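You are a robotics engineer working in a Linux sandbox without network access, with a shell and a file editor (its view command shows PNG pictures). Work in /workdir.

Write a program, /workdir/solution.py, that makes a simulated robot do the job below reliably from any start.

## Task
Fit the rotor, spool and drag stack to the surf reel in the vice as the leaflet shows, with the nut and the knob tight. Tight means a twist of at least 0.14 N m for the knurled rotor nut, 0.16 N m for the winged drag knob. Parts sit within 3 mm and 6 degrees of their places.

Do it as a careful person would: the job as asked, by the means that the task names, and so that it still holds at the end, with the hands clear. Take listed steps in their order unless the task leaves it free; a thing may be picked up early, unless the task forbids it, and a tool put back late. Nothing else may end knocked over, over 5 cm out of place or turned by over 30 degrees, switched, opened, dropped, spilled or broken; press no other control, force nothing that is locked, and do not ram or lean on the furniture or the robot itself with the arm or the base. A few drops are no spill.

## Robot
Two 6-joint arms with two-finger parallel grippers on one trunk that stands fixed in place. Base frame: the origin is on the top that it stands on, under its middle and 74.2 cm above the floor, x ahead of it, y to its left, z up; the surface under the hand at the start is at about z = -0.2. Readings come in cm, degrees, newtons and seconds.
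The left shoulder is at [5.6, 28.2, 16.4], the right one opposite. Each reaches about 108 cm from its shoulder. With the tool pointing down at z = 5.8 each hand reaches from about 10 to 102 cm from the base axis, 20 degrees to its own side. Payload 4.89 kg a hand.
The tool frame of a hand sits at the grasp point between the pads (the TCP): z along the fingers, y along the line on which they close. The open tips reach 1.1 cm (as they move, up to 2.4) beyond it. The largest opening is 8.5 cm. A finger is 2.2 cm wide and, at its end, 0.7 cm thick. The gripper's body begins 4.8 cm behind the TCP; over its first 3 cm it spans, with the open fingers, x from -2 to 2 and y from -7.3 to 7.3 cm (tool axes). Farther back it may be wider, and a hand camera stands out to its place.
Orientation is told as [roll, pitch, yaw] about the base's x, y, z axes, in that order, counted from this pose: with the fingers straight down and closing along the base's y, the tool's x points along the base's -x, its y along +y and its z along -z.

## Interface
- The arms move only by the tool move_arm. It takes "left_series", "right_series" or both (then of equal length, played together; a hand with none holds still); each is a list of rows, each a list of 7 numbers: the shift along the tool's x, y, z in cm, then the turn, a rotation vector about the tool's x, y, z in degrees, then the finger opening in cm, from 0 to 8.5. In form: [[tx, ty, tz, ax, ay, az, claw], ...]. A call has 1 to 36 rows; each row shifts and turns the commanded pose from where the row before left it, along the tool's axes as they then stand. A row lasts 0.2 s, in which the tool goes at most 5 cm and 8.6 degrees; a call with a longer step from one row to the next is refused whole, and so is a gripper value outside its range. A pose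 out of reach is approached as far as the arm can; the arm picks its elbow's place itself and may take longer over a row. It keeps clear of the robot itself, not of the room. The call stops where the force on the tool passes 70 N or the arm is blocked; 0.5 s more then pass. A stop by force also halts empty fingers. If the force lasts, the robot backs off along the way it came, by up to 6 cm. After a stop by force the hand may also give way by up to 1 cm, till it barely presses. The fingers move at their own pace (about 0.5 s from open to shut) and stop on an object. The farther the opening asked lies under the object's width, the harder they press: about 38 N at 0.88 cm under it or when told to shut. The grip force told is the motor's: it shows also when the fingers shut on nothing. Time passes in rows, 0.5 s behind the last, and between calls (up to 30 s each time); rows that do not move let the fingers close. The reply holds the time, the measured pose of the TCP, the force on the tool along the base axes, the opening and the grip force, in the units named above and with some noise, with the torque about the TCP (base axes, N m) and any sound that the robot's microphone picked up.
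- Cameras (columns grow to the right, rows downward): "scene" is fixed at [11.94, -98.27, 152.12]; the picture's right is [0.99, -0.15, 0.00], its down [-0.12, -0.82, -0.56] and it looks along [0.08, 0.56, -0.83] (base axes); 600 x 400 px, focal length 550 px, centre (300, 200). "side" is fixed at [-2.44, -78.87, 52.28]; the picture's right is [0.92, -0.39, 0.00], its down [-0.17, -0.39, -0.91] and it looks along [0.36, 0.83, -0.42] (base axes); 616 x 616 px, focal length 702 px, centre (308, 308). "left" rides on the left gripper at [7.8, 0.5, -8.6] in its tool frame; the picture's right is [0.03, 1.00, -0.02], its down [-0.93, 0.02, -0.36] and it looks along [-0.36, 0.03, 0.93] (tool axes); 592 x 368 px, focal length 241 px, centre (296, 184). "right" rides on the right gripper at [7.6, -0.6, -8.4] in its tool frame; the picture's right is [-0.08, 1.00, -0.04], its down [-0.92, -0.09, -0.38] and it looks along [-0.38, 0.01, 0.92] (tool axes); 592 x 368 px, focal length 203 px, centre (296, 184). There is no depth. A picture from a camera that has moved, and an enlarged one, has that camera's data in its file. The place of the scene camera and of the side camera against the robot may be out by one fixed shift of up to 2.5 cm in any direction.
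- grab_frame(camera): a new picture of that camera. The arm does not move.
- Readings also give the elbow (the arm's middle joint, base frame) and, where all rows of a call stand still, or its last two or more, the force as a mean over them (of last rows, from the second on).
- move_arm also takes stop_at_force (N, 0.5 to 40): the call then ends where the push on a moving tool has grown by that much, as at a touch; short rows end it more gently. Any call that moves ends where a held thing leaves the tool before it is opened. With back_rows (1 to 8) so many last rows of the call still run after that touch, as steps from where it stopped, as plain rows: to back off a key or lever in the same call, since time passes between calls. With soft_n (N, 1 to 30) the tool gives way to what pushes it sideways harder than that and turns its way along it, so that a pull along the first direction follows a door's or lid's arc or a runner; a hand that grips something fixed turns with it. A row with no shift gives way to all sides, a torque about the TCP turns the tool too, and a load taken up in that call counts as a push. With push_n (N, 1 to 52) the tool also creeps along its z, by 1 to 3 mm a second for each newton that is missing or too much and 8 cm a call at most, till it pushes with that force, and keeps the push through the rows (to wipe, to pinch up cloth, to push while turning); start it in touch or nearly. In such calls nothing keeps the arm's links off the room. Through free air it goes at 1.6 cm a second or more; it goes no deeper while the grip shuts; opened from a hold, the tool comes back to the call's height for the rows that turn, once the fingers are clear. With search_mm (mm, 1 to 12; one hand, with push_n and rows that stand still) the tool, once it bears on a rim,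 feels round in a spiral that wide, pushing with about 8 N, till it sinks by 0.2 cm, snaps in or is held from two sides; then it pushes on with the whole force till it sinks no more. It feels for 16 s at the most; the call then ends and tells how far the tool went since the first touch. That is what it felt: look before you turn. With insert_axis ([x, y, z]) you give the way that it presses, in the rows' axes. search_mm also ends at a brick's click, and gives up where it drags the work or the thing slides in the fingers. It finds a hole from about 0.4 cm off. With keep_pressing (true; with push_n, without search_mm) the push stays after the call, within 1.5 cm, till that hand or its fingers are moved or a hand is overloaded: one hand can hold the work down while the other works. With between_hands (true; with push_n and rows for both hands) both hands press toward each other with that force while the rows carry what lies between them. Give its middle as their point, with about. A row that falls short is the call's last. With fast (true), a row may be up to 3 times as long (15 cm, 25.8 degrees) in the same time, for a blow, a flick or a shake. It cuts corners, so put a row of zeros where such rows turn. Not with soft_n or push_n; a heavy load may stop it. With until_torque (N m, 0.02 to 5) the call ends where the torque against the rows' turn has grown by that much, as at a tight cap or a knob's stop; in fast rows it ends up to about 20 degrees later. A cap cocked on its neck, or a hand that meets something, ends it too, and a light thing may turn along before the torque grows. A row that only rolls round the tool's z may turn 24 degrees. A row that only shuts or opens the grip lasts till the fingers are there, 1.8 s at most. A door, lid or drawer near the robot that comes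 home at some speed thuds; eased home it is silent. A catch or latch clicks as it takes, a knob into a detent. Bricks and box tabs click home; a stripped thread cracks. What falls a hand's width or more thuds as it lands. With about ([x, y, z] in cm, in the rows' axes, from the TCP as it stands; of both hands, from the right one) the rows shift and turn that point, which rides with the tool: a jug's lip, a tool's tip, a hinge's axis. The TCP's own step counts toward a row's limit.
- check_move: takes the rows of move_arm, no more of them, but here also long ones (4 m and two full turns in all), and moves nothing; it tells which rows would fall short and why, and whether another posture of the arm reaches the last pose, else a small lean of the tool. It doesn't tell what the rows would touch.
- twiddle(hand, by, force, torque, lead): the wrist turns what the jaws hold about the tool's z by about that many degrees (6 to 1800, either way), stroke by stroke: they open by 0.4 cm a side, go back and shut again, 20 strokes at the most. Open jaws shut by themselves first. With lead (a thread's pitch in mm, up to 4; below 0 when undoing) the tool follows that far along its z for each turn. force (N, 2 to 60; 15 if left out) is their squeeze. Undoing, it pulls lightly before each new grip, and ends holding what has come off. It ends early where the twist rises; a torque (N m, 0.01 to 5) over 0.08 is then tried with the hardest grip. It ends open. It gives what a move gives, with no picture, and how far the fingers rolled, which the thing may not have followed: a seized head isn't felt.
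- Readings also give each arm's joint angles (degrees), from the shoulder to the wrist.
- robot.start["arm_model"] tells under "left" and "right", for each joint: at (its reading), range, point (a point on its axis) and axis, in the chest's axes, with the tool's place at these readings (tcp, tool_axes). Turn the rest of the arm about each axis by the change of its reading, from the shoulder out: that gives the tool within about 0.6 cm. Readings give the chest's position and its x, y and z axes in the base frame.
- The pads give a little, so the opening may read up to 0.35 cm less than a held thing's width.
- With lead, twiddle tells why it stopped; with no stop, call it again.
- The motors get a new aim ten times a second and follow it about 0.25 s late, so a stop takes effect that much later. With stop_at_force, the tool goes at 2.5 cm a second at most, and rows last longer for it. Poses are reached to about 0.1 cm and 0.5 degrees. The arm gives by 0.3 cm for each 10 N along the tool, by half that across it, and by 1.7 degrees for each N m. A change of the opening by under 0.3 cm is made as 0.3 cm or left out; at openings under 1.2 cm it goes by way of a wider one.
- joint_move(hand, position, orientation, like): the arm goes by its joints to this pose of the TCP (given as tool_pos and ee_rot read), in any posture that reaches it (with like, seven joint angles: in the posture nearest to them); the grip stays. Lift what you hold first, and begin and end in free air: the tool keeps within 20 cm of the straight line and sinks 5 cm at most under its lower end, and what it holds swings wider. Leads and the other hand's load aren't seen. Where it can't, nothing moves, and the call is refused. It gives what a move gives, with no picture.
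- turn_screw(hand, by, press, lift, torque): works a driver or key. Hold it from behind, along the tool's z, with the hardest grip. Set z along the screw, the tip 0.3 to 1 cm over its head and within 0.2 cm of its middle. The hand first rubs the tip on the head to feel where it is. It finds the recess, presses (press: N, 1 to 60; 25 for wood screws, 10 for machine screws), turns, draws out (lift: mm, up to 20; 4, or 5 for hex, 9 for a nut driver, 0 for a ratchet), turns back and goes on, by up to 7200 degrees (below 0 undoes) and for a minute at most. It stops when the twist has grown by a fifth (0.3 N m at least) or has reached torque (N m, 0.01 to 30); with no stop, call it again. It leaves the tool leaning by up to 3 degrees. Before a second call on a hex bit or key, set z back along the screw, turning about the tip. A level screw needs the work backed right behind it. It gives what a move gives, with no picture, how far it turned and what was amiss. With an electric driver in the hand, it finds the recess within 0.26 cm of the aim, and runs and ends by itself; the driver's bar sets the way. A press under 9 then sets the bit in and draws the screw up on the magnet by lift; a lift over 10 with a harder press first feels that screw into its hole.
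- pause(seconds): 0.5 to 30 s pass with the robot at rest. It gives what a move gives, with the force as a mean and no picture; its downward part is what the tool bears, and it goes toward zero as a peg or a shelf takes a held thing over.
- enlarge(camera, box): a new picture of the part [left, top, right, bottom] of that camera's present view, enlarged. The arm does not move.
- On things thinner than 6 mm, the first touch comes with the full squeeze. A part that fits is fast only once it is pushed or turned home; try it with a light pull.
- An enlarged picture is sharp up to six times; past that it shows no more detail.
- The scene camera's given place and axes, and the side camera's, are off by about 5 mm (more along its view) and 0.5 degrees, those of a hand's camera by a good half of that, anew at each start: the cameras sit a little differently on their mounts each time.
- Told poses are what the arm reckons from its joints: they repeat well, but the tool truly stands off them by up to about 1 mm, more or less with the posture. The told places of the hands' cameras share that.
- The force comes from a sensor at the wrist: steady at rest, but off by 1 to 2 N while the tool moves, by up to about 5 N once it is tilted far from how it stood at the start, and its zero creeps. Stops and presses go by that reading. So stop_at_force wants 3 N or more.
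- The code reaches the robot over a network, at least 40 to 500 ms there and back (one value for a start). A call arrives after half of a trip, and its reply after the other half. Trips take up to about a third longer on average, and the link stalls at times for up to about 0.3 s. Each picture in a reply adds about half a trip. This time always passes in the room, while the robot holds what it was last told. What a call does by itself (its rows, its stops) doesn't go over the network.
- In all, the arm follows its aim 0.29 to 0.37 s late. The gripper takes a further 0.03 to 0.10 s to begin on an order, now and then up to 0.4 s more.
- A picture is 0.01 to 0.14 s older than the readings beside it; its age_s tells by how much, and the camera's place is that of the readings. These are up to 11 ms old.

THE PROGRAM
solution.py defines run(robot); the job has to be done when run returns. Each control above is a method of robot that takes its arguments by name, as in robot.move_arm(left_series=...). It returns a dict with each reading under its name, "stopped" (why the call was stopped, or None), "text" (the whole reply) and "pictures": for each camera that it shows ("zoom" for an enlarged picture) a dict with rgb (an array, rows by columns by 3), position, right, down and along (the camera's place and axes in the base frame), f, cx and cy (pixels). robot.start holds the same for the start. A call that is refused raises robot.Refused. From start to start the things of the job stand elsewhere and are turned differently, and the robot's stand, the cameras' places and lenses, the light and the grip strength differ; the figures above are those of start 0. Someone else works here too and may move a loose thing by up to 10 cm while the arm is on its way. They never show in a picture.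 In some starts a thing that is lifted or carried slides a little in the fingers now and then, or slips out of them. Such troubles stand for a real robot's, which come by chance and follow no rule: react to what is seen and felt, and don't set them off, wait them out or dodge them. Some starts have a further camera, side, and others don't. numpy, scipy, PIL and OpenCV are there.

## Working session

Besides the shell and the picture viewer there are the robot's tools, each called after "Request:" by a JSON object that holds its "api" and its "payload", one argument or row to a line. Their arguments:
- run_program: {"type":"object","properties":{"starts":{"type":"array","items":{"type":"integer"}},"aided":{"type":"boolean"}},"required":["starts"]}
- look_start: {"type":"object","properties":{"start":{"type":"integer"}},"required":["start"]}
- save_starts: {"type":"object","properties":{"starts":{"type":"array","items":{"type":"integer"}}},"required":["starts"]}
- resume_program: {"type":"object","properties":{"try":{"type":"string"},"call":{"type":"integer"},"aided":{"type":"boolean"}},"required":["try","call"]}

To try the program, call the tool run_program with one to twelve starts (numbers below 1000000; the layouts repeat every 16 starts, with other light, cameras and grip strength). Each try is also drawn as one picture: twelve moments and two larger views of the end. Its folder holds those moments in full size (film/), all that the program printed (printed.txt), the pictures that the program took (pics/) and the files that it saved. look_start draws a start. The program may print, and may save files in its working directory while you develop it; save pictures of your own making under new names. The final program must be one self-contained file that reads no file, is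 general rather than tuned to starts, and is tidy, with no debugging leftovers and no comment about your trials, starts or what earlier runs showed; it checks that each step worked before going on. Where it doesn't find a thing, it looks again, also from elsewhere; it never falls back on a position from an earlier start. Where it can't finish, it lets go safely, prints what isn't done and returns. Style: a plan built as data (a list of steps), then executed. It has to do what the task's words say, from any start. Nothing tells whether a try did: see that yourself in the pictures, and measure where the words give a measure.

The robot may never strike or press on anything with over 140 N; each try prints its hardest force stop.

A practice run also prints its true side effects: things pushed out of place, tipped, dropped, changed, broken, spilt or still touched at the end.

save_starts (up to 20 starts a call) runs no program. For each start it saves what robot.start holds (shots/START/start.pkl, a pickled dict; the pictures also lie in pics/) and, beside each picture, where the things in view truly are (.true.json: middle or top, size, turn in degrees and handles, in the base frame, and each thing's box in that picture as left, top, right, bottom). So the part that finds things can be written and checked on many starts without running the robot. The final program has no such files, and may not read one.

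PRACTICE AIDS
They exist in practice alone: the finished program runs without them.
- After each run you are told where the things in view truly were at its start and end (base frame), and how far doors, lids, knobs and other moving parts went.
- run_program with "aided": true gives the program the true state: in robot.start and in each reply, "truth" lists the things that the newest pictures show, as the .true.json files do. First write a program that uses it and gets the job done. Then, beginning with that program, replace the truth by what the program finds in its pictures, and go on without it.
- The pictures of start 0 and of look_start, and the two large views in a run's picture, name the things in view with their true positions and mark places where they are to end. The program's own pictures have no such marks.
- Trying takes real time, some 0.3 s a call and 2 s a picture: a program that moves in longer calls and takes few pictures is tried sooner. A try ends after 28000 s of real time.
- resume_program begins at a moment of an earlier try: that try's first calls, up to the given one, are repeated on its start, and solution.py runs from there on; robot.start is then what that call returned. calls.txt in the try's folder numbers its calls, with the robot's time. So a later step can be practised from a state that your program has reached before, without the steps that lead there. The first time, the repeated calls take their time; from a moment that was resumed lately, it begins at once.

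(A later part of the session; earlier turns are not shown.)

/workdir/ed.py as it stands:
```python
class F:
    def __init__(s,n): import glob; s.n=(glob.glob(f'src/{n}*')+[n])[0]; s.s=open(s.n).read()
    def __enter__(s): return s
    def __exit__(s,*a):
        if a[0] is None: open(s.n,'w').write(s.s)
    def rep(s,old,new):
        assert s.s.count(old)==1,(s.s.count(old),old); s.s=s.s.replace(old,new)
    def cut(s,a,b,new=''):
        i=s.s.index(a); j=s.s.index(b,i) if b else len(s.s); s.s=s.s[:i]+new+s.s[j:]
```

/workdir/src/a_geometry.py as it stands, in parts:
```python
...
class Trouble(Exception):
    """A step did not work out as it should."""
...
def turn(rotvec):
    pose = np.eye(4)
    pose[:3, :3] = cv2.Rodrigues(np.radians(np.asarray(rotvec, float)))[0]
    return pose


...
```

```bash
cd /workdir && python - <<'E'
from ed import F
with F('d') as f:
    f.rep('''        if scores.max() < 0.7:
            raise Trouble("the reel is not to be seen")
''','''        if scores.max() < 0.7:
            return False
''')
    f.rep('''turn(Z * yaws[best[0]])
''','''turn(Z * yaws[best[0]])
        return True
''')
    f.rep('''"""Finds the reel roughly, as the place where the pictures agree on the colours of its body, stem and pinion."""''','''"""Looks for the place where the pictures agree on the colours of the reel's body, stem and pinion; true if there is one."""''')
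E
cat src/a_geometry.py src/b1_shapes.py src/b2_parts.py
```

```text
"""Assembles the surf reel in the vice in the order of its leaflet.

Lengths are in cm, angles in degrees, poses are 4 x 4 matrices in the base frame.
A part's own frame has its origin in the middle of its foot and z along its bore.
"""
import contextlib
import itertools
from dataclasses import dataclass, field
from functools import cache, cached_property

import cv2
import numpy as np
from scipy import ndimage
from scipy.optimize import least_squares
from scipy.spatial.distance import cdist
from scipy.spatial.transform import Rotation

X, Y, Z = np.eye(3)
WIDE_OPEN = 8.5
AMPLE = 4.0   # a gap beyond which more room is of no use
ROOMY = 2.2   # the gap that a hand keeps while it moves fast
TOUCH = 4.5   # the force (N) at which a careful move stops


class Trouble(Exception):
    """A step did not work out as it should."""


class Lost(Trouble):
    """A part is not where it was, or not in the fingers."""


# ---------------------------------------------------------------- geometry

def norm(v):
    return np.linalg.norm(v, axis=-1)


def unit(v):
    return v / (np.linalg.norm(v, axis=-1, keepdims=True) + 1e-12)


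def wrap(degrees, period=360):
    return (degrees + period / 2) % period - period / 2


def heading(v):
    return np.degrees(np.arctan2(v[1], v[0]))


def angle_between(a, b):
    return np.degrees(np.arctan2(norm(np.cross(a, b)), a @ b))


def level(degrees):
    """Level unit vectors with these headings."""
    a = np.radians(degrees)
    return np.stack([np.cos(a), np.sin(a), 0 * a], -1)


def shift(v):
    pose = np.eye(4)
    pose[:3, 3] = v
    return pose


def turn(rotvec):
    pose = np.eye(4)
    pose[:3, :3] = cv2.Rodrigues(np.radians(np.asarray(rotvec, float)))[0]
    return pose


def frame(x, y, z, origin):
    pose = np.eye(4)
    pose[:3] = np.stack([x, y, z, origin], 1)
    return pose


def swivel(a, b):
    """The shortest turn that takes one direction to another."""
    return turn(unit(np.cross(a, b)) * angle_between(a, b))


def rotvec_of(pose):
    return Rotation.from_matrix(pose[:3, :3]).as_rotvec(degrees=True)


def place(pose):
    return pose[:3, 3]


def tilt_of(pose):
    return angle_between(Z, pose[:3, 2])


def inverse(pose):
    return np.linalg.inv(pose)


def carry(pose, points):
    return points @ pose[:3, :3].T + pose[:3, 3]


def grid(*axes):
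    return np.stack(np.meshgrid(*axes, indexing="ij"), -1)


def hand_down(position, yaw=0.0):
    """The pose of a tool that points straight down."""
    return shift(position) @ turn(Z * yaw) @ np.diag([-1.0, 1, -1, 1])


# ---------------------------------------------------------------- shapes, as rows of balls (x, y, z, radius)

def balls(points, radius):
    points = np.reshape(points, (-1, 3))
    return np.c_[points, np.full(len(points), radius)]


def rod(start, end, radius):
    return balls(np.linspace(start, end, int(norm(np.subtract(end, start)) / (0.7 * radius)) + 2), radius)


def block(*bounds, ball=0.3):
    points = grid(*(np.linspace(low + ball, high - ball, int((high - low) / (2.5 * ball)) + 1) for low, high in bounds))
    surface = np.ones(points.shape[:3], bool)
    surface[1:-1, 1:-1, :-1] = False
    return balls(points[surface], ball)


def drum(radius, low, high):
    ball = min(0.4, (high - low) / 2)
    rim = level(np.arange(0, 360, 35 / radius)) * (radius - ball)
    return balls([rim + Z * z for z in np.linspace(low + ball, high - ball, int(high - low) + 2)], ball)


def moved(pose, shape):
    return np.c_[carry(pose, shape[:, :3]), shape[:, 3]]


def swollen(shape, margin):
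    return shape + [0, 0, 0, margin]


def corners_of(boxes):
    return boxes[:, np.arange(3), grid(*[(0, 1)] * 3).reshape(-1, 3)]


def bounds_of(shape):
    return np.c_[(shape[:, :3] - shape[:, 3:]).min(0), (shape[:, :3] + shape[:, 3:]).max(0)]


def gap_between(shape, other):
    return np.min(cdist(shape[:, :3], other[:, :3]) - shape[:, 3:] - other[:, 3], initial=AMPLE)


def gaps_to_boxes(boxes, pose, shape):
    """The gaps between a shape's nearer balls and boxes that stand at this pose, each (low, high) along x, y and z."""
    local = moved(inverse(pose), shape)
    beyond = np.maximum(boxes[..., 0].min(0) - local[:, :3], local[:, :3] - boxes[..., 1].max(0))
    local = local[beyond.max(1) - local[:, 3] < AMPLE]
    outside = np.abs(local[:, None, :3] - boxes.mean(2)) - np.ptp(boxes, axis=2) / 2
    return np.min(norm(np.maximum(outside, 0)) + np.minimum(outside.max(2), 0) - local[:, 3:], axis=1)


def finger_reach(opening):
    """How far the fingertips stand beyond the TCP; they swing forward on an arc as they shut."""
    return np.sqrt(5.71 ** 2 - ((opening - 1.27) / 2) ** 2) - 3.27


def finger_boxes(opening):
    """Boxes round the fingers and their links in the tool's frame, the two pads first."""
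    pad, tip = opening / 2, finger_reach(opening)
    one = np.array([[(-1.1, 1.1), (pad, pad + 0.7), (tip - 3.8, tip)],
                    [(-0.9, 0.9), (pad, pad + 1.4), (tip - 4.2, tip - 0.7)],
                    [(-1.9, 1.9), (pad, pad + 3.2), (tip - 6.5, tip - 4.2)],
                    [(-2.0, 2.0), (0, 4.8 + 0.6 * pad), (tip - 7.8, tip - 6.5)],
                    [(-2.0, 2.0), (0, 6.2 + 0.26 * pad), (-9.5, tip - 7.8)]])
    other = one.copy()
    other[:, 1] = -one[:, 1, ::-1]
    return np.stack([one, other], 1).reshape(-1, 3, 2)


def hand_boxes(opening):
    """Boxes round the whole hand: the fingers, the body, and the camera with its bracket."""
    body, camera = [(-3.8, 3.8), (-3.8, 3.8), (-16, -8)], [(-5.5, 10.7), (-2.2, 2.2), (-14, -7.6)]
    return np.concatenate([finger_boxes(opening), [body, camera]])


# ---------------------------------------------------------------- the parts

ALL, NEAR, FAR = 0, 1, -1


@dataclass(frozen=True)
class Edge:
    """An edge of a part: points on it, their tangents, the side on which a camera sees it, its unevenness."""
    points: np.ndarray
    tangents: np.ndarray
    side: int = ALL
    rough: float = 0.0

    def seen_from(self, eye):
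        facing = (np.cross(self.tangents, Z) * unit(eye - self.points)).sum(1)
        seen = (self.side == ALL) | (self.side * facing > 0.05)
        return self.points[seen], self.tangents[seen]


@dataclass(frozen=True)
class Flanks:
    """The two outlines of a round or oval body: points along its middle, and its radii there along x, y and z."""
    points: np.ndarray
    radii: np.ndarray
    rough: float = 0.0

    def seen_from(self, eye):
        out = self.radii * unit(self.radii * np.cross(np.gradient(self.points, axis=0), eye - self.points))
        flanks = np.array([self.points + out, self.points - out])
        return flanks.reshape(-1, 3), unit(np.gradient(flanks, axis=1)).reshape(-1, 3)


def barrel(radius, low, high, rough=0.0):
    return Flanks(np.linspace(Z * low, Z * high, int(7 * (high - low)) + 2), np.array([radius, radius, 0]), rough)


def ring(radius, height, side=ALL, rough=0.0):
    out = level(np.arange(0, 360, 6 / radius ** 0.5))
    return Edge(out * radius + Z * height, np.cross(Z, out), side, rough)


def curve(points, side=ALL, rough=0.0):
    return Edge(points, unit(np.gradient(points, axis=0)), side, rough)


def rotor_arm(side):
    end = level(np.arange(0, 360, 15)) * [.65, .34, 0] + [0, 3.76 * side, 5.4]
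    middles = np.linspace([0, 3.72 * side, 2], [0, 3.76 * side, 5.3], 25)
    return Flanks(middles, np.linspace([.93, .38, 0], [.65, .34, 0], 25)), curve(end, FAR)


def rectangle(x, y, middle, side):
    corners = np.array([[x, -y, 0], [x, y, 0], [-x, y, 0], [-x, -y, 0]]) + middle
    return [curve(np.linspace(a, b, int(8 * norm(b - a)))[1:-1], side) for a, b in zip(corners, np.roll(corners, -1, 0))]


@dataclass(frozen=True)
class Colour:
    """A range of colours: the hue with its spread, and bounds for saturation and brightness."""
    hue: float = 0
    spread: float = 180
    saturation: tuple = (0, 1)
    brightness: tuple = (30, 1000)

    def likeness(self, hsv):
        """1 for colours in the range, falling off to 0 outside it."""
        hue, saturation, brightness = np.moveaxis(hsv, -1, 0)
        off = (np.maximum(np.abs(wrap(hue - self.hue)) - self.spread, 0) / 6,
               (saturation - np.clip(saturation, *self.saturation)) / 0.08,
               (brightness - np.clip(brightness, *self.brightness)) / 20)
        return np.exp(-sum(v ** 2 for v in off))


RED = Colour(0, 12, (.6, 1))
ORANGE = Colour(10, 14, (.42, 1))
COPPER = Colour(30, 8, (.42, 1))
GOLD = Colour(45, 13, (.25, 1))
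GREEN = Colour(150, 20, (.3, 1))
BLUE = Colour(226, 20, (.3, 1))
BLACK = Colour(saturation=(0, .35), brightness=(0, 85))
SILVER = Colour(saturation=(0, .16), brightness=(95, 1000))
PALE = Colour(saturation=(0, .2))
SEAL = Colour(345, 40, (.1, 1))


@dataclass(frozen=True)
class Band:
    """A flat ring of one colour on a part's upper side."""
    inner: float
    outer: float
    height: float
    colour: Colour


@dataclass(frozen=True)
class Grip:
    """A way to hold a part: its width there, the heights between which the fingertips end, the hand's turns."""
    width: float
    low: float
    high: float = np.inf
    yaws: tuple = tuple(range(0, 360, 10))
    aside: tuple = (0, 0)
    demerit: float = 0.0

    def tool(self, yaw, tilt, floor):
        """The tool's pose in the part's frame, or None if the fingertips cannot get low enough above this floor."""
        ahead = np.clip(tilt / 40, -0.5, 0.5)
        height = max(self.low, floor + (1.1 - abs(ahead)) * abs(np.sin(np.radians(tilt))))
        if height > self.high:
            return None
        return hand_down([*self.aside, height], yaw) @ turn(Y * tilt) @ shift([ahead, 0, -finger_reach(self.width)])


class Pinch(Grip):
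    """A hold on a thin part that lies flat, where only the low corners of slanting pads get down beside it."""

    def tool(self, yaw, tilt, floor):
        if not 30 <= abs(tilt) <= 40:
            return None
        return hand_down(Z * self.low, yaw) @ turn(Y * tilt) @ shift([np.sign(tilt), 0, -finger_reach(self.width)])


class Dab(Grip):
    """Shut fingertips set on top of a part, to drag it out of a place where they cannot get round it."""

    def tool(self, yaw, tilt, floor):
        return hand_down([*self.aside, self.low], yaw) @ turn(Y * tilt) @ shift([np.sign(tilt), 0, -finger_reach(0)])


@dataclass(frozen=True, eq=False)
class Part:
    name: str
    radius: float
    height: float
    edges: tuple
    bands: tuple = ()
    grips: tuple = ()
    shape: np.ndarray = None
    yaws: tuple = (0,)      # the turns about its bore in which it looks different
    telltales: tuple = ()   # further bands on it or round it, which tell it from things of like look

    @cached_property
    def body(self):
        return drum(self.radius, 0, self.height) if self.shape is None else self.shape

    @cached_property
    def dabs(self):
        """The dabs as far off its middle as they may be without tipping it."""
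        asides = 0.75 * (self.radius - 0.65 * self.height) * level(np.arange(0, 360, 90))[:, :2]
        return tuple(Dab(0, self.height + .35, aside=aside, demerit=3.3) for aside in asides)

    def middle(self, pose):
        return carry(pose, Z * self.height / 2)


def drag_disc(name, colour):
    return Part(name, 1.65, .15, (ring(1.64, .13, FAR), ring(1.64, .06, NEAR, .02), ring(.37, .13, rough=.02)),
                (Band(.35, 1.65, .15, colour),), (Grip(3.28, -.25, .05), RIM_PINCH))


RIM_PINCH = Pinch(3.28, .2, demerit=2)
BEARING = Part(
    "pinion bearing", 1.1, .8,
    (ring(.93, .81), ring(.70, .81), ring(1.08, .8, FAR), ring(1.1, .02, NEAR)),
    (Band(.93, 1.1, .8, SILVER), Band(.7, .93, .8, SEAL), Band(.52, .7, .8, SILVER)), (Grip(2.2, .25, .55),))
CLUTCH = Part(
    "roller clutch", 1.4, 1.55,
    (ring(1.35, 1.2, rough=.05), ring(1.25, 1.2, rough=.02), ring(.75, 1.53, FAR), ring(.75, 1.2, NEAR), ring(.6, 1.55)),
    (Band(.75, 1.34, 1.2, SILVER), Band(.54, .75, 1.5, GOLD)), (Grip(2.72, .45, .8),))
HOOD = Part(
    "clutch hood", 1.9, 1.85,
    (ring(1.9, 1.78), ring(.81, 1.79, NEAR), ring(1.9, .04, NEAR), barrel(1.9, .1, 1.7)),
    (Band(.8, 1.9, 1.8, ORANGE),), (Grip(3.8, .9, 1.3),))
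BAIL = Flanks(level(np.arange(-75, 76, 3)) @ [[3.84, 0, .65], Y * 4.12, Z] + [.23, 0, 5.19], np.full(3, .07), .02)
ROTOR = Part(
    "surf reel rotor", 4.3, 5.8,
    (ring(2.7, 2.04, FAR), ring(2.68, 0, NEAR), ring(.51, 1.89, NEAR), ring(.68, 2.17), BAIL,
     *rotor_arm(1), *rotor_arm(-1)),
    (Band(.58, 2.7, 2.2, BLUE),), tuple(Grip(.89, 4, 4.5, (0, 180), (0, y)) for y in (3.87, -3.87)),
    np.concatenate([drum(2.7, 0, 2.2), rod((0, 3.8, 1), (0, 3.8, 5.3), .6), rod((0, -3.8, 1), (0, -3.8, 5.3), .6),
                    balls(BAIL.points, .15)]), tuple(range(0, 360, 10)))
NUT = Part(
    "knurled rotor nut", 1.1, 1.4,
    (ring(1.08, 1.4, rough=.03), ring(.65, 1.4), ring(1.08, 0, NEAR, .03), barrel(1.09, .1, 1.3)),
    (Band(.58, 1.08, 1.4, GOLD),), (Grip(2.2, .5, 1),), telltales=(Band(1.55, 1.9, .8, PALE),))
CLICK = Part(
    "click wheel", 1.1, .8,
    (ring(1.05, .8, rough=.06), ring(.455, .8), ring(.33, .68, FAR)),
    (Band(.42, 1.03, .8, GREEN),), (Grip(2.2, .2, .55),))
SPOOL = Part(
    "surf reel spool", 3.05, 4.35,
    (ring(2.96, 4.16), ring(1.85, 4.35), ring(3.05, .02, NEAR), ring(.31, 2.34)),
    (Band(1.86, 2.98, 4.3, SILVER),), (Grip(5.9, 3.4, 3.8),))
CARBON = drag_disc("carbon drag disc", BLACK)
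STEEL = drag_disc("steel drag disc", SILVER)
BRONZE = drag_disc("bronze drag disc", COPPER)
PLATE = Part(
    "pressure plate", 1.65, .6,
    (ring(1.65, .18, FAR), ring(1.65, .08, NEAR, .02), ring(.88, .58, rough=.02), ring(.38, .58, rough=.02)),
    (Band(.35, 1.65, .3, RED),), (Grip(3.28, -.2, .05), RIM_PINCH))
KNOB = Part(
    "winged drag knob", 2.1, 2.3,
    (ring(1.81, .95), ring(1.54, .95), ring(2.1, .79, FAR), ring(2.09, .62, NEAR), *rectangle(1.85, .47, Z * 2.22, FAR)),
    (Band(1.81, 2.1, .9, BLACK), Band(1.5, 1.81, .95, GOLD)),
    (*(Grip(.98, 1.25, 1.8, (0, 180), (x, 0), .4 * x * x) for x in (0, 1, -1, 1.6, -1.6)),
     Grip(3.7, 1.25, 1.8, (90, 270), demerit=.4), Grip(4.2, .35, .55, demerit=.8)),
    yaws=tuple(range(0, 180, 10)), telltales=(Band(.5, 1.3, .95, Colour(saturation=(0, .3))),))

# The reel's frame has its origin at the tip of the shaft and x towards the vice.
SHAFT_HEIGHT = 16.6
SHAFT = Part("shaft", 2, 0, (ring(2, -7.61), ring(1.22, -7.61), ring(.5, -7.99, NEAR), barrel(.5, -7.2, -5.3),
                             ring(.3, -3.78, NEAR), barrel(.3, -3.6, -1.3), ring(.12, 0)))
VICE = Part("vice", 0, 0, tuple(rectangle(3.4, 4.5, [10.6, 0, .6 - SHAFT_HEIGHT], ALL)))
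REEL_MARKS = ((BLUE, 0, -10.6), (BLUE, 1.5, -10.6), (BLUE, 4.5, -10.3), (BLUE, 6, -9.8), (BLUE, 7.5, -9.3),
              (GOLD, 0, -6.3), (GOLD, 0, -4.8))   # colour, x, z
REEL_SHAPE = moved(shift(-Z * SHAFT_HEIGHT), np.concatenate([
    *(rod((-.5, 0, z), (1.4, 0, z), 1.9) for z in (3.4, 4.8, 6.2)), drum(2, 7, 9),                      # body
    rod((3, 0, 5.6), (9.5, 0, 7.9), .6), rod((9.5, 0, 7), (9.5, 0, 10.6), .8),                          # stem, foot
    rod((.9, -1.7, 5.4), (.9, 2.1, 5.4), .8), rod((.9, 2.4, 5.4), (.9, 3.7, 5.4), .55),                 # axle
    rod((.9, 3.8, 5.4), (-4.6, 4.8, 2.9), .35), rod((-4.6, 4.8, 2.9), (-4.6, 6, 2.9), .4),              # crank
    rod((-4.6, 7, 2.9), (-4.6, 7.5, 2.9), 1.25),                                                        # its knob
    block((7.2, 14), (-4.5, 4.5), (0, .6)), balls(grid([8.2, 13.1], [-3.6, 3.6], [.6]), .5),            # plate, bolts
    block((8.3, 13), (-2.6, 2.6), (.6, 9)),                                                             # jaws
    rod((11.8, -3, 7), (11.8, -5, 7), .7), rod((11.8, -4.9, 4), (11.8, -4.9, 10), .35)]))               # screw
```

```bash
cd /workdir && cat src/g_job.py | head -290
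```

```text
# ---------------------------------------------------------------- the work

ATTEMPTS = 10        # how often a part is gone for
HOPELESS = 30.0      # the cost at which a grasp is not worth trying
FINGER_PLAY = 1.0    # by how much the fingers open wider than a part
DEEPEST = -6.95      # how far down the shaft the fingertips get before the palm meets its tip
TILTS = (-30, -20, -10, 0, 10, 20, 30, 40, 50, 58)
SURVEY_ROUNDS = (((36, 26), (36, 8), (18, 8), (18, 26)), ((27, 17), (44, 12), (27, 0)))   # ahead, to the arm's own side
GAUGE_VIEWS = ((-90, 14, 8), (-90, -22, 7), (-30, 0, 7), (30, 0, 15), (90, -22, 7), (90, 14, 8))   # yaw, tilt, distance


@dataclass
class Grasp:
    cost: float
    arm: Arm
    grip: Grip
    local: np.ndarray   # the tool's pose in the part's frame
    opening: float


class Job:
    """The skills from which the steps of the plan are made."""

    def __init__(self, robot, parts):
        self.bench = Bench(parts)
        self.pilot = Pilot(robot, self.bench)
        self.tips = {}     # the reel's frame as each arm has measured it
        self.yaws = {}     # how each fitted part is turned against the reel

    # -------- looking round

    def survey(self):
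        for spots in SURVEY_ROUNDS:
            for arm, (x, y) in itertools.product(self.pilot.arms, spots):
                self.bench.pictures += self.pilot.look_down(x, -y * arm.linkage.inward, [arm])
            if self.bench.pictures and self.bench.find_reel():
                self.bench.map_surroundings()
                return
        raise Trouble("the reel is not to be seen")

    def gauge(self, arm):
        """Measures the shaft from several sides, and with it how the camera truly sits on the hand."""
        tip, views = place(self.bench.reel), []
        for yaw, tilt, distance in GAUGE_VIEWS:
            tool = hand_down(tip, heading(tip - arm.linkage.shoulder) + yaw) @ turn(Y * tilt) @ shift(-Z * distance)
            if self.pilot.can_stand(arm, tool):
                self.pilot.travel(arm, tool)
                views.append(arm.look_at(tip - Z * 5, 4.6))
        if len(views) >= 4 and (tip := arm.camera.calibrate(views, tip)) is not None:
            self.tips[arm] = shift(tip)
        self.trace("gauge", SHAFT, self.tips.get(arm), views, x=np.r_[place(arm.camera.correction), rotvec_of(arm.camera.correction)], good=float(arm in self.tips))

    def measure_reel(self):
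        for arm in 2 * self.pilot.arms[::-1]:
            if arm not in self.tips:
                self.gauge(arm)
            if arm in self.tips:
                self.bench.reel[:3, 3] = place(self.tips[arm])
        if not self.tips:
            raise Trouble("the shaft could not be measured")
        self.bench.fix_reel(place(self.bench.reel))
        for tip in self.tips.values():
            tip[:3, :3] = self.bench.reel[:3, :3]

    def bother(self, arm, spot):
        """How unhandy it is for an arm to work at this spot."""
        return abs(norm((spot[:2] - arm.linkage.shoulder[:2])) - 45) / 40 + 0.25 * (arm is not self.pilot.arm)

    def arms_for(self, spot):
        return sorted(self.tips, key=lambda arm: self.bother(arm, spot))

    def overlooks(self):
        return carry(self.bench.reel, grid([-14, 2, 16], [-28, -9, 9, 28], [0]).reshape(-1, 3))[:, :2]

    def look_down(self, spot):
        pictures = self.pilot.look_down(*spot[:2], self.arms_for(spot))
        for picture in pictures:
            self.bench.note(picture)
        return pictures

    def peer_at(self, spot):
        """Looks from the side at a place that the reel hides from above."""
        for arm in self.arms_for(spot):
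            with contextlib.suppress(Trouble):
                self.bench.note(self.pilot.close_up(arm, spot, 3, []).levelled(spot, 7))
                return

    def take_stock(self):
        """Picks out the parts in the pictures, and looks at what is least well seen while any is missing."""
        bench = self.bench
        for picture in bench.pictures:
            bench.note(picture)
        spots = list(self.overlooks())
        while spots and not bench.all_sighted():
            distances = cdist(spots, [place(picture.pose)[:2] for picture in bench.pictures]).min(1)
            if distances.max() < 14:
                break
            bench.pictures += self.look_down(spots.pop(distances.argmax()))
        bench.map_surroundings()

    # -------- finding a part

    def inspect(self, arms, part, spot):
        """Looks closely at a spot, with the first of the arms that can. Returns the part's pose and the pictures, or None."""
        for arm in arms:
            with contextlib.suppress(Trouble):
                pictures = self.pilot.close_ups(arm, spot + Z * part.height / 2, part.radius)
                break
        else:
            return None
        pose, support = hunt(part, spot, pictures)
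        colour = np.mean([likeness(part, pose, picture) for picture in pictures])
        self.trace("inspect", part, pose, pictures, support=support, colour=colour, foot=pose[2, 3] - self.bench.height)
        if support < 0.6 or support * colour < 0.42 or not -0.4 < pose[2, 3] - self.bench.height < 2.2:
            return None
        if part.radius * np.radians(tilt_of(pose)) < 0.2:
            pose = shift(part.middle(pose) - Z * part.height / 2) @ turn(Z * heading(pose[:3, 0]))
        return pose, pictures

    def spots_to_try(self, part, last_seen):
        """Where the part may be: first by the pictures at hand, then by new ones, the nearest to its last place first."""
        yield from self.bench.leads(part, 0.45)[:4]
        for spot in sorted(self.overlooks(), key=lambda spot: norm(spot - last_seen[:2])):
            self.look_down(spot)
            yield from self.bench.leads(part, 0.4)[:2]
        for spot in carry(self.bench.reel, grid([-3, 1, 5], [-3, 3], [-SHAFT_HEIGHT]).reshape(-1, 3)):
            self.peer_at(spot)
            yield from [lead for lead in self.bench.leads(part, 0.2) if norm(lead - spot) < 7][:1]
        yield from self.bench.leads(part, 0.15)[:6]

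    def find(self, part, last_seen):
        for spot in self.spots_to_try(part, last_seen):
            if found := self.inspect(self.arms_for(spot), part, spot):
                return found
            self.bench.forget(spot, 1.6, [part])
        raise Trouble(f"the {part.name} is nowhere to be seen")

    # -------- taking it

    def clutter(self, part, pose, pictures):
        """Low things next to the part on which a fingertip might land: edges that stand up, or what covers the bench."""
        chart = Chart(place(pose) - part.radius - 2, place(pose) + part.radius + 2, 0.04)
        top = self.bench.ground_under(part, pose) + BOARD
        found = np.ones(chart.shape, bool)
        for picture in pictures:
            flat = picture.from_above(cv2.GaussianBlur(picture.colours, (0, 0), 1), chart, top - 0.1)
            sharp = norm(cv2.Laplacian(cv2.GaussianBlur(np.log(flat + 20), (0, 0), 1), -1)) > 0.025
            sharp, bare = ndimage.binary_dilation(sharp, iterations=2), is_bare(cv2.blur(flat, (5, 5)))
            brink = np.all([ndimage.binary_dilation(ndimage.binary_erosion(side, iterations=12, border_value=1), iterations=26)
                            for side in (bare, ~bare)], axis=0)
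            found &= ndimage.binary_erosion(picture.from_above(picture.unhidden, chart, top), iterations=8)
            found &= sharp | ~bare if top < self.bench.height + BOARD + 0.5 else sharp & ~brink
        places = chart.places(4 * np.argwhere(found[::4, ::4]))
        places = places[norm(places - part.middle(pose)[:2]) > part.radius + 0.4]
        return balls(np.c_[places, np.full(len(places), top)], 0)

    def grasps(self, arm, part, pose, failed):
        """All ways to lay hold of the part, rated without regard to what is round it."""
        floor = self.bench.ground_under(part, pose) + 0.15 - pose[2, 3]
        for grip in part.grips + part.dabs:
            plays = [0] if isinstance(grip, Dab) else [FINGER_PLAY, FINGER_PLAY / 2]
            for yaw, tilt, play in itertools.product(grip.yaws, TILTS, plays):
                if (local := grip.tool(yaw, tilt, floor)) is not None:
                    changes = [inverse(old) @ pose @ local for old in failed]
                    repeats = sum(min(abs(change[1, 1]), change[2, 2]) > 0.85 and norm(place(change)) < 3 for change in changes)
                    effort = norm(rotvec_of(inverse(arm.tool) @ pose @ local)) / 1500
                    cost = grip.demerit + max(tilt / 45, -tilt / 15) + 0.6 * (FINGER_PLAY - play) + effort + 3 * repeats
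                    yield Grasp(cost, arm, grip, local, grip.width + play)

    def best_grasp(self, arm, step, pose, clutter, failed):
        obstacles, ground = self.pilot.surroundings(arm, place(pose)), self.bench.ground_under(step.part, pose)
        best = Grasp(HOPELESS, arm, None, None, 0)
        for grasp in sorted(self.grasps(arm, step.part, pose, failed), key=lambda grasp: grasp.cost):
            if grasp.cost >= best.cost:
                break
            tool = pose @ grasp.local
            stations = [tool @ shift(-Z * 8)]
            if step.yaw is not None:
                stations += [self.on_shaft(arm, height, step.yaw) @ grasp.local for height in (3, step.seat)]
            if any(arm.linkage.posture(station, spare=5) is None for station in stations):
                continue
            swept = hand_boxes(grasp.opening)
            swept[:, 2, 0] -= 8
            lowest = carry(tool, corners_of(swept))[..., 2].min(1) - ground
            room = min(self.pilot.room(arm, tool, swept, obstacles, low=True), lowest[4:].min())
            in_the_way = np.sum(np.clip(1 - gaps_to_boxes(swept[:2], tool, clutter) / 0.6, 0, 1))
            grasp.cost += crowding(room) + min(in_the_way / 25, 1.5) + 10 * max(0.05 - lowest[:2].min(), 0)
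            best = min(best, grasp, key=lambda grasp: grasp.cost)
        return best

    def choose_grasp(self, step, pose, pictures, failed):
        """The best grasp of either arm. If it is the other arm's, that one takes its own look at the part if it can."""
        clutter = self.clutter(step.part, pose, pictures)
        grasp = min((self.best_grasp(arm, step, pose, clutter, failed) for arm in self.tips),
                    key=lambda grasp: grasp.cost + self.bother(grasp.arm, place(pose)))
        if grasp.arm is not self.pilot.arm and (found := self.inspect([grasp.arm], step.part, place(pose))):
            pose = found[0]
            grasp = self.best_grasp(grasp.arm, step, pose, clutter, failed)
        if grasp.cost >= HOPELESS:
            raise Trouble(f"neither hand can get at the {step.part.name}")
        self.trace("grasp", step.part, pose, pictures, cost=grasp.cost, side=grasp.arm.side, tilt=angle_between(-Z, grasp.local[:3, 2]), kind=type(grasp.grip).__name__, _clutter=clutter, _local=grasp.local)
        return grasp, pose

    def back_out(self, arm):
        arm.glide(self.pilot.standoff(arm, arm.tool, -arm.tool[:3, 2], 3), 2)

    def approach(self, part, pose, grasp):
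        """Brings the fingers slowly into place, with a last look at the part on the way."""
        arm, tool = grasp.arm, pose @ grasp.local
        hover = tool @ shift(-Z * (part.height - grasp.grip.low + 0.9))
        arm.claw = grasp.opening
        self.pilot.travel(arm, self.pilot.standoff(arm, hover, -tool[:3, 2], 5))
        try:
            if arm.feel(hover, TOUCH, 0.45):
                raise Trouble(f"the hand met something on its way to the {part.name}")
            arm.settle(hover)
            picture = arm.look_at(part.middle(pose), 1.15 * part.radius + 0.8)
            picture.mask(self.pilot.surroundings(arm, place(pose)), part.middle(pose))
            now, support = refine(part, pose, [picture], near(pose, [0.04] * 3 + [0.5] * 3, pose))
            self.trace("hover", part, now, [picture], support=support, colour=likeness(part, now, picture), d=place(now) - place(pose))
            if support < 0.3 and picture.shows(picture.project(carry(pose, part.edges[0].points))).mean() > 0.2:
                raise Lost(f"the {part.name} has been moved")
            arm.feel(tool, TOUCH, 0.3)
            if norm(place(arm.tool) - place(tool)) > 0.25:
                raise Trouble(f"the fingers met something beside the {part.name}")
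        except Trouble:
            self.back_out(arm)
            raise

    def bear_down(self, arm, force):
        arm.feel(shift(-Z * 0.8) @ arm.tool, TOUCH, 0.1)
        arm.bear([arm.tool] * 6, force)

    def take(self, part, pose, grasp):
        arm, grip = grasp.arm, grasp.grip
        if isinstance(grip, Pinch):
            self.bear_down(arm, 6)
            arm.claw = grip.width - 0.28
            arm.bear([arm.tool] * 3, 6)
        else:
            arm.grip(0)
        self.trace("gripped", part, pose, [], w=arm.opening, F=arm.force)
        if abs(arm.opening - grip.width) > 0.35 or arm.squeeze < 3:
            arm.grip(max(arm.opening + 0.4, grasp.opening))
            self.back_out(arm)
            raise Trouble(f"the fingers did not shut squarely on the {part.name}")
        arm.load = part, inverse(arm.tool) @ pose
        self.bench.forget(place(pose), part.radius + 0.7)
        on_a_peg = pose[2, 3] > self.bench.height + 1.6 * BOARD
        arm.glide(shift((1.2 if on_a_peg else 0.4) * pose[:3, 2]) @ arm.tool, 0.4)
        self.back_out(arm)

    def drag_clear(self, arm, part, pose):
        """Drags the part under the fingertips to where there is more room round it."""
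        obstacles = self.pilot.surroundings(arm, place(pose))
        column = moved(shift(place(pose)), rod(Z * 0.5, Z * 10, 0.5))

        def demerit(way):
            steps = [shift(way * share) for share in (0.25, 0.5, 0.75, 1)]
            scraping = min(min(gap_between(moved(step @ pose, part.body), obstacles),
                               self.pilot.room(arm, step @ arm.tool, arm.boxes(), obstacles, low=True)) for step in steps)
            elbow_room = gap_between(swollen(moved(steps[-1], column), part.radius), obstacles)
            return 10 * max(0.3 - scraping, 0) - elbow_room + 2 * self.bench.covered(place(pose) + way, part.radius)

        way, start = min(4 * level(np.arange(0, 360, 15)), key=demerit), place(arm.tool)
        self.bear_down(arm, 4)
        arm.bear(arm.line(shift(way) @ arm.tool, 0.3), 4, stop_at_force=10)
        self.trace("dragged", part, None, [], way=way, went=place(arm.tool) - start, F=arm.force)
        self.bench.forget(place(pose), 1.6, [part])
        self.bench.expect(part, place(pose) + place(arm.tool) - start)
        self.back_out(arm)

    def check_load(self, arm):
        """Sees how the part lies in the fingers now. Returns how far it is off from where it was thought to be."""
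        part, held = arm.load
        if min(abs(arm.opening - grip.width) for grip in part.grips) > 0.5:
            raise Lost(f"the {part.name} slipped out of the fingers")
        pose = arm.tool @ held
        picture = arm.look_at(part.middle(pose), 1.15 * part.radius + 0.9)
        pinch = arm.tool @ shift(Z * (finger_reach(arm.opening) - 0.5))
        now, support = refine(part, pose, [picture], near(pose, [0.03, 0.02, 0.02, 1, 1, 1], pinch))
        self.trace("held", part, now, [picture], support=support, colour=likeness(part, now, picture), d=place(inverse(arm.tool) @ now) - place(held), r=rotvec_of(inverse(arm.tool) @ now @ inverse(held)), _expected=pose)
        if support < 0.65:
            guesses = [pinch @ shift(Z * depth) @ turn([roll, pitch, 0]) @ inverse(pinch) @ pose
                       for depth in (-0.3, 0, 0.3, 0.6) for roll in (-3, 0, 3) for pitch in range(-24, 25, 8)]
            slid = locate(part, guesses, within(1.1, 0.1, 0.15, step=0.04) @ pinch[:3, :3].T, [picture],
                          near(pose, [0.2, 0.02, 0.1, 2, 4, 1], pinch))
            now, support = max((now, support), slid, key=lambda fit: fit[1])
            self.trace("slid", part, now, [picture], support=support, colour=likeness(part, now, picture), d=place(inverse(arm.tool) @ now) - place(held), r=rotvec_of(inverse(arm.tool) @ now @ inverse(held)))
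        if support > 0.45:
```

```bash
cd /workdir && cat src/g_job.py | tail -n +291; cat src/h_plan.py
```

```text
            arm.load = part, inverse(arm.tool) @ now
        return np.max(norm(moved(arm.load[1], part.body) - moved(held, part.body)))

    # -------- putting it on the shaft

    def on_shaft(self, arm, height, yaw=0.0):
        return self.tips[arm] @ shift(Z * height) @ turn(Z * yaw)

    def awkwardness(self, arm, tool, opening):
        """How cramped a pose at the shaft is, and how far the hand has to turn to take it."""
        obstacles = self.pilot.surroundings(arm, place(self.bench.reel))
        if arm.linkage.posture(tool, spare=5) is None:
            return np.inf
        room = self.pilot.room(arm, tool, hand_boxes(opening), obstacles)
        return crowding(room) + norm(rotvec_of(inverse(arm.tool) @ tool)) / 1500

    def roomiest_yaw(self, arm, yaws, height, local, opening):
        """The best of these turns about the shaft for a hand that stands so against this height on the shaft."""
        return min(yaws, key=lambda yaw: self.awkwardness(arm, self.on_shaft(arm, height, yaw) @ local, opening))

    def foot_height(self, arm):
        return (inverse(self.tips[arm]) @ arm.tool @ arm.load[1])[2, 3]

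    def rise(self, arm):
        arm.glide(self.pilot.standoff(arm, arm.tool, Z, max(self.bench.reel[2, 3] + 4 - arm.tool[2, 3], 1)), 2)

    def thread(self, arm, step):
        """Lowers the part in the fingers over the shaft as far as the hand can go, and lets go of it."""
        part, held = arm.load
        yaws = range(0, 360, 15) if step.yaw is None else [step.yaw]
        yaw = self.yaws[part] = self.roomiest_yaw(arm, yaws, step.seat, inverse(held), arm.opening + FINGER_PLAY)

        def tool_for(height):
            return self.on_shaft(arm, height, yaw) @ inverse(arm.load[1])

        self.pilot.travel(arm, tool_for(3))
        for attempt in range(4):
            for _ in range(4):
                arm.glide(tool_for(1), 1)
                if self.check_load(arm) < 0.2:
                    break
            arm.settle(tool_for(0.5))
            fingertips = carry(inverse(arm.load[1]), Z * finger_reach(arm.opening))[2]
            lowest = max(step.seat - 0.15, DEEPEST - fingertips)
            hit = arm.feel(tool_for(max(lowest, -0.8)), TOUCH, 0.15)
            self.trace("down", part, None, [], hit=hit, foot=self.foot_height(arm), F=arm.force)
            if self.foot_height(arm) > -0.3:
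                arm.bear([arm.tool] * 2, 6, search_mm=3)
                self.trace("searched", part, None, [], foot=self.foot_height(arm), F=arm.force, text=arm.readings["stopped"])
            elif not hit:
                arm.feel(tool_for(lowest), TOUCH, 0.4)
                self.trace("down", part, None, [], foot=self.foot_height(arm), F=arm.force)
            if self.foot_height(arm) < -0.25:
                arm.release(arm.opening + FINGER_PLAY)
                self.rise(arm)
                return
        self.rise(arm)
        raise Trouble(f"the {part.name} does not go over the shaft")

    def press(self, arm, step, force):
        """Presses on a fitted part with the fingertips, astride the shaft. Returns by how much they stop too high."""
        opening, face = step.press.opening, step.press.face
        local = hand_down(Z * finger_reach(opening))
        expected = max(step.seat + face, step.press.deepest)
        yaws = range(0, 360, 30) if len(step.part.yaws) == 1 else self.yaws[step.part] + np.array([90, 270])
        yaw = self.roomiest_yaw(arm, yaws, expected, local, opening)

        def tool_for(height):
            return self.on_shaft(arm, max(height, step.press.deepest), yaw) @ local

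        above = tool_for(max(expected, 0) + 2.5)
        arm.claw = opening
        self.pilot.travel(arm, above)
        if not arm.feel(tool_for(expected + 0.5), TOUCH, 0.5) or force > TOUCH:
            arm.feel(tool_for(expected - 0.5), force, 0.12)
        excess = arm.tool[2, 3] - tool_for(expected)[2, 3]
        self.trace("pressed", step.part, None, [], excess=excess, F=arm.force)
        arm.glide(above, 2.5)
        return excess

    def put_back(self, arm, pose, grasp):
        """Sets the part in the fingers down where it was taken from."""
        tool = pose @ grasp.local
        tool = shift(place(pose) - place(tool @ arm.load[1])) @ tool
        self.pilot.travel(arm, self.pilot.standoff(arm, shift(Z) @ tool, -tool[:3, 2], 5))
        if not arm.feel(shift(Z) @ tool, TOUCH, 0.45):
            arm.feel(tool, TOUCH)
        arm.release(grasp.opening)
        self.back_out(arm)

    def sees_seated(self, arm, step):
        """Whether the camera shows the part on its seat, from where the hand is or else from two more sides."""
        part, pictures = step.part, []
        seat = self.on_shaft(arm, step.seat, self.yaws[part])
        while len(pictures) < 3:
            pictures.append(self.pilot.close_up(arm, part.middle(seat), part.radius, pictures) if pictures
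                            else arm.look_at(part.middle(seat), part.radius + 1.5))
            pose, support = refine(part, seat, pictures[-1:], near(seat, [0.02] * 3 + [0.5] * 3, seat))
            self.trace("seated", part, pose, pictures[-1:], support=support, colour=likeness(part, pose, pictures[-1]))
            if support > 0.5 and likeness(part, pose, pictures[-1]) > 0.42:
                return True
        return False

    def is_home(self, arm, step):
        """Whether the part is on its seat. Where the fingertips reach it, they press it home and feel its height."""
        within_reach = step.seat + step.press.face > step.press.deepest
        if not within_reach and self.sees_seated(arm, step):
            return True
        for force in (10, 20, 35):
            excess = self.press(arm, step, force)
            if excess < 0.22:
                return (within_reach and excess > -0.25) or self.sees_seated(arm, step)
        raise Trouble(f"the {step.part.name} sticks {excess:.1f} cm above its seat")

    def align(self, arm, step):
        """Turns a fitted part about the shaft until it stands as the leaflet shows. Tells whether it had to."""
        part, seat = step.part, self.on_shaft(arm, step.seat, step.yaw)
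        for attempt in range(5):
            pictures = self.pilot.close_ups(arm, part.middle(seat), part.radius)
            pose, support = refine(part, best_turn(part, seat, range(360), pictures), pictures)
            error = heading((inverse(seat) @ pose)[:3, 0])
            self.trace("aligned", part, pose, pictures, support=support, error=error)
            if abs(error) < 3:
                return attempt > 0
            turns = [seat @ turn(Z * yaw) for yaw in np.linspace(error, 0, int(abs(error) / 3) + 2)]
            hold = min((grip.tool(yaw, 0, 0) for grip in part.grips for yaw in grip.yaws),
                       key=lambda hold: sum(self.awkwardness(arm, end @ hold, 2) for end in (turns[0], seat)))
            apart = arm.claw = part.grips[0].width + FINGER_PLAY
            self.pilot.travel(arm, self.pilot.standoff(arm, turns[0] @ hold, Z, 5))
            if not arm.feel(turns[0] @ hold, TOUCH, 0.4):
                arm.grip(0)
                arm.play([pose @ hold for pose in turns[1:]], stop_at_force=12)
                self.trace("turned", part, None, [], F=arm.force, M=arm.moment, w=arm.opening, stopped=arm.readings["stopped"])
                arm.grip(apart)
            self.rise(arm)
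        raise Trouble(f"the {part.name} stays turned by {error:.0f} degrees")

    def bring(self, step, pose, pictures, failed):
        """One try at getting the part from this pose onto the shaft. Tells whether it left the fingers near the shaft."""
        part, grasp, lifted = step.part, None, False
        try:
            grasp, pose = self.choose_grasp(step, pose, pictures, failed)
            self.approach(part, pose, grasp)
            if isinstance(grasp.grip, Dab):
                failed.append(pose @ grasp.local)
                self.drag_clear(grasp.arm, part, pose)
                return False
            self.take(part, pose, grasp)
            lifted = True
            self.thread(grasp.arm, step)
            return True
        except Lost as loss:
            print(f"Looking again: {loss}.")
            self.bench.forget(place(pose), 1.6, [part])
            return lifted and norm((place(grasp.arm.tool) - place(self.bench.reel))[:2]) < 8
        except Trouble as trouble:
            print(f"Trying again: {trouble}.")
            if grasp:
                failed.append(pose @ grasp.local)
                if grasp.arm.load:
                    self.put_back(grasp.arm, pose, grasp)
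                elif lifted:
                    return True
            self.bench.expect(part, place(pose))
            return False

    def fit(self, step):
        part, failed, last_seen = step.part, [], place(self.bench.reel)
        for _ in range(ATTEMPTS):
            at_the_shaft = self.bring(step, *self.find(part, last_seen), failed)
            arm = self.pilot.arm
            last_seen = carry(arm.tool, Z * 2)
            if at_the_shaft and self.is_home(arm, step):
                if step.yaw is not None:
                    self.align(arm, step)
                self.bench.mount(part, self.on_shaft(arm, step.seat, self.yaws[part]))
                return
            self.look_down(last_seen)
        raise Trouble(f"the {part.name} could not be brought to the shaft")

    # -------- screwing it down

    def wring(self, arm, enough):
        """Grips the part and turns it on in small steps. Returns the greatest twist that it has withstood."""
        arm.rest()
        idle, greatest = arm.moment[2], 0.0
        arm.grip(0)
        for _ in range(12):
            arm.play([arm.tool @ turn(Z * 3.5)])
            at_once = arm.moment[2]
            arm.rest()
            greatest = max(greatest, (at_once + arm.moment[2]) / 2 - idle)
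            self.trace("twist", None, None, [], M=(at_once + arm.moment[2]) / 2 - idle, w=arm.opening)
            if greatest >= enough:
                break
        return greatest

    def screw_down(self, arm, step, height):
        """Screws a part down from this height in half turns, then wrings it until it withstands well over the twist asked for."""
        part, grip = step.part, step.part.grips[0]
        apart, twists = 2 * part.radius + FINGER_PLAY, []
        tools = [self.on_shaft(arm, height, self.yaws[part]) @ grip.tool(yaw, 0, 0) for yaw in grip.yaws]
        tool = min((tool for tool in tools if arm.linkage.posture(tool) is not None),
                   key=lambda tool: abs(arm.linkage.posture(tool)[5] + 50))
        arm.claw = apart
        self.pilot.travel(arm, self.pilot.standoff(arm, tool, Z, 3))
        if arm.feel(tool, TOUCH, 0.5):
            raise Trouble(f"the fingers do not get round the {part.name}")
        for _ in range(30):
            arm.settle(tool)
            if not twists:
                arm.grip(0)
                stroke = 90 - arm.posture[5]
                resisted = arm.play(arm.roll(stroke), until_torque=0.12, push_n=3)
                self.trace("stroke", part, None, [], stopped=bool(resisted), M=arm.moment[2], F=arm.force, w=arm.opening)
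                arm.grip(apart)
                height = max(height - THREAD_PITCH * stroke / 360, step.seat)
            if twists or resisted:
                twist = self.wring(arm, 1.6 * step.twist)
                arm.grip(apart)
                if twist > step.twist:
                    twists.append(twist)
                if twist >= 1.6 * step.twist or sum(twist > 1.15 * step.twist for twist in twists) == 3:
                    break
            arm.follow(arm.roll(-180 if arm.posture[5] > 30 else 0))
            tool = self.on_shaft(arm, height) @ grip.tool(heading(-(inverse(self.tips[arm]) @ arm.tool)[:3, 0]), 0, 0)
        else:
            raise Trouble(f"the {part.name} does not get tight")
        self.yaws[part] = heading(-(inverse(self.tips[arm]) @ arm.tool)[:3, 0])
        self.rise(arm)
        excess = self.press(arm, step, TOUCH)
        if excess > 0.25:
            raise Trouble(f"the {part.name} is fast {excess:.1f} cm above its seat")

    def tighten(self, step):
        """Tightens a part. If it has dragged along the one under it, that is set right and the twist is tried again."""
        for height in (step.seat + THREAD_LENGTH, step.seat, step.seat, step.seat):
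            self.screw_down(self.pilot.arm, step, height)
            if step.over is None or not self.align(self.pilot.arm, step.over):
                return
        raise Trouble(f"the {step.part.name} keeps turning the {step.over.part.name}")

    # -------- leaving

    def let_go(self):
        """Frees the working hand wherever it is. What it holds is first lowered until it rests on something."""
        arm = self.pilot.arm
        if arm.load:
            arm.feel(shift(Z * (self.bench.height - arm.tool[2, 3])) @ arm.tool, TOUCH, 0.45)
        arm.release(arm.opening + FINGER_PLAY)
        self.back_out(arm)

    def withdraw(self):
        for arm in self.pilot.arms:
            self.pilot.park(arm)

    def trace(self, *a, **k):
        pass


# ---------------------------------------------------------------- the plan

THREAD_PITCH = 0.1
THREAD_LENGTH = 0.62


@dataclass(frozen=True)
class Do:
    what: str
    skill: object

    def __str__(self):
        return self.what

    def execute(self, job):
        self.skill(job)


@dataclass(frozen=True)
class Press:
    """How a part is pressed home: the fingers' opening, the height of the face they meet, how far down they get."""
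    opening: float
    face: float
    deepest: float = DEEPEST


@dataclass(frozen=True)
class Fit:
    """Put a part on the shaft. Its foot ends at the height seat, counted from the shaft's tip."""
    part: Part
    seat: float
    press: Press
    yaw: float = None   # its turn against the reel, if that matters

    def __str__(self):
        return f"fit the {self.part.name}"

    def execute(self, job):
        job.fit(self)


@dataclass(frozen=True)
class Tighten:
    """Screw a part down to its seat, with at least this twist (N m)."""
    part: Part
    seat: float
    press: Press
    twist: float
    over: Fit = None   # the step that fitted the part under it, if that one has to keep its turn

    def __str__(self):
        return f"tighten the {self.part.name}"

    def execute(self, job):
        job.tighten(self)


INTO_THE_SPOOL = Press(1.1, 0.15, deepest=-1.4)
FIT_ROTOR = Fit(ROTOR, -7.33, Press(1.7, 2.15), yaw=0)
PLAN = [
    Do("survey the bench", Job.survey),
    Do("measure the reel", Job.measure_reel),
    Do("take stock of the parts", Job.take_stock),
    Fit(BEARING, -7.98, Press(1.5, 0.8)),
    Fit(CLUTCH, -7.15, Press(1.7, 1.2)),
    Fit(HOOD, -7.6, Press(1.7, 1.85)),
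    FIT_ROTOR,
    Fit(NUT, -4.53, Press(1.4, 1.35)),
    Tighten(NUT, -5.15, Press(1.4, 1.35), twist=0.14, over=FIT_ROTOR),
    Fit(CLICK, -3.78, Press(1.2, 0.75)),
    Fit(SPOOL, -5.15, Press(4.0, 4.35)),
    Fit(CARBON, -2.58, INTO_THE_SPOOL),
    Fit(STEEL, -2.43, INTO_THE_SPOOL),
    Fit(CARBON, -2.28, INTO_THE_SPOOL),
    Fit(BRONZE, -2.13, INTO_THE_SPOOL),
    Fit(CARBON, -1.98, INTO_THE_SPOOL),
    Fit(PLATE, -1.8, Press(1.2, 0.6)),
    Fit(KNOB, -0.55, Press(1.4, 2.3)),
    Tighten(KNOB, -1.17, Press(1.4, 2.3), twist=0.16),
    Do("take the hands away", Job.withdraw),
]


def run(robot):
    job = Job(robot, [step.part for step in PLAN if isinstance(step, Fit)])
    for index, step in enumerate(PLAN):
        try:
            step.execute(job)
        except Trouble as trouble:
            print(f"Could not {step}: {trouble}.")
            print("Not done: " + "; ".join(map(str, PLAN[index:])) + ".")
            for way_out in (job.let_go, job.withdraw):
                with contextlib.suppress(Trouble):
                    way_out()
            return
        print(f"Done: {step}.")
```

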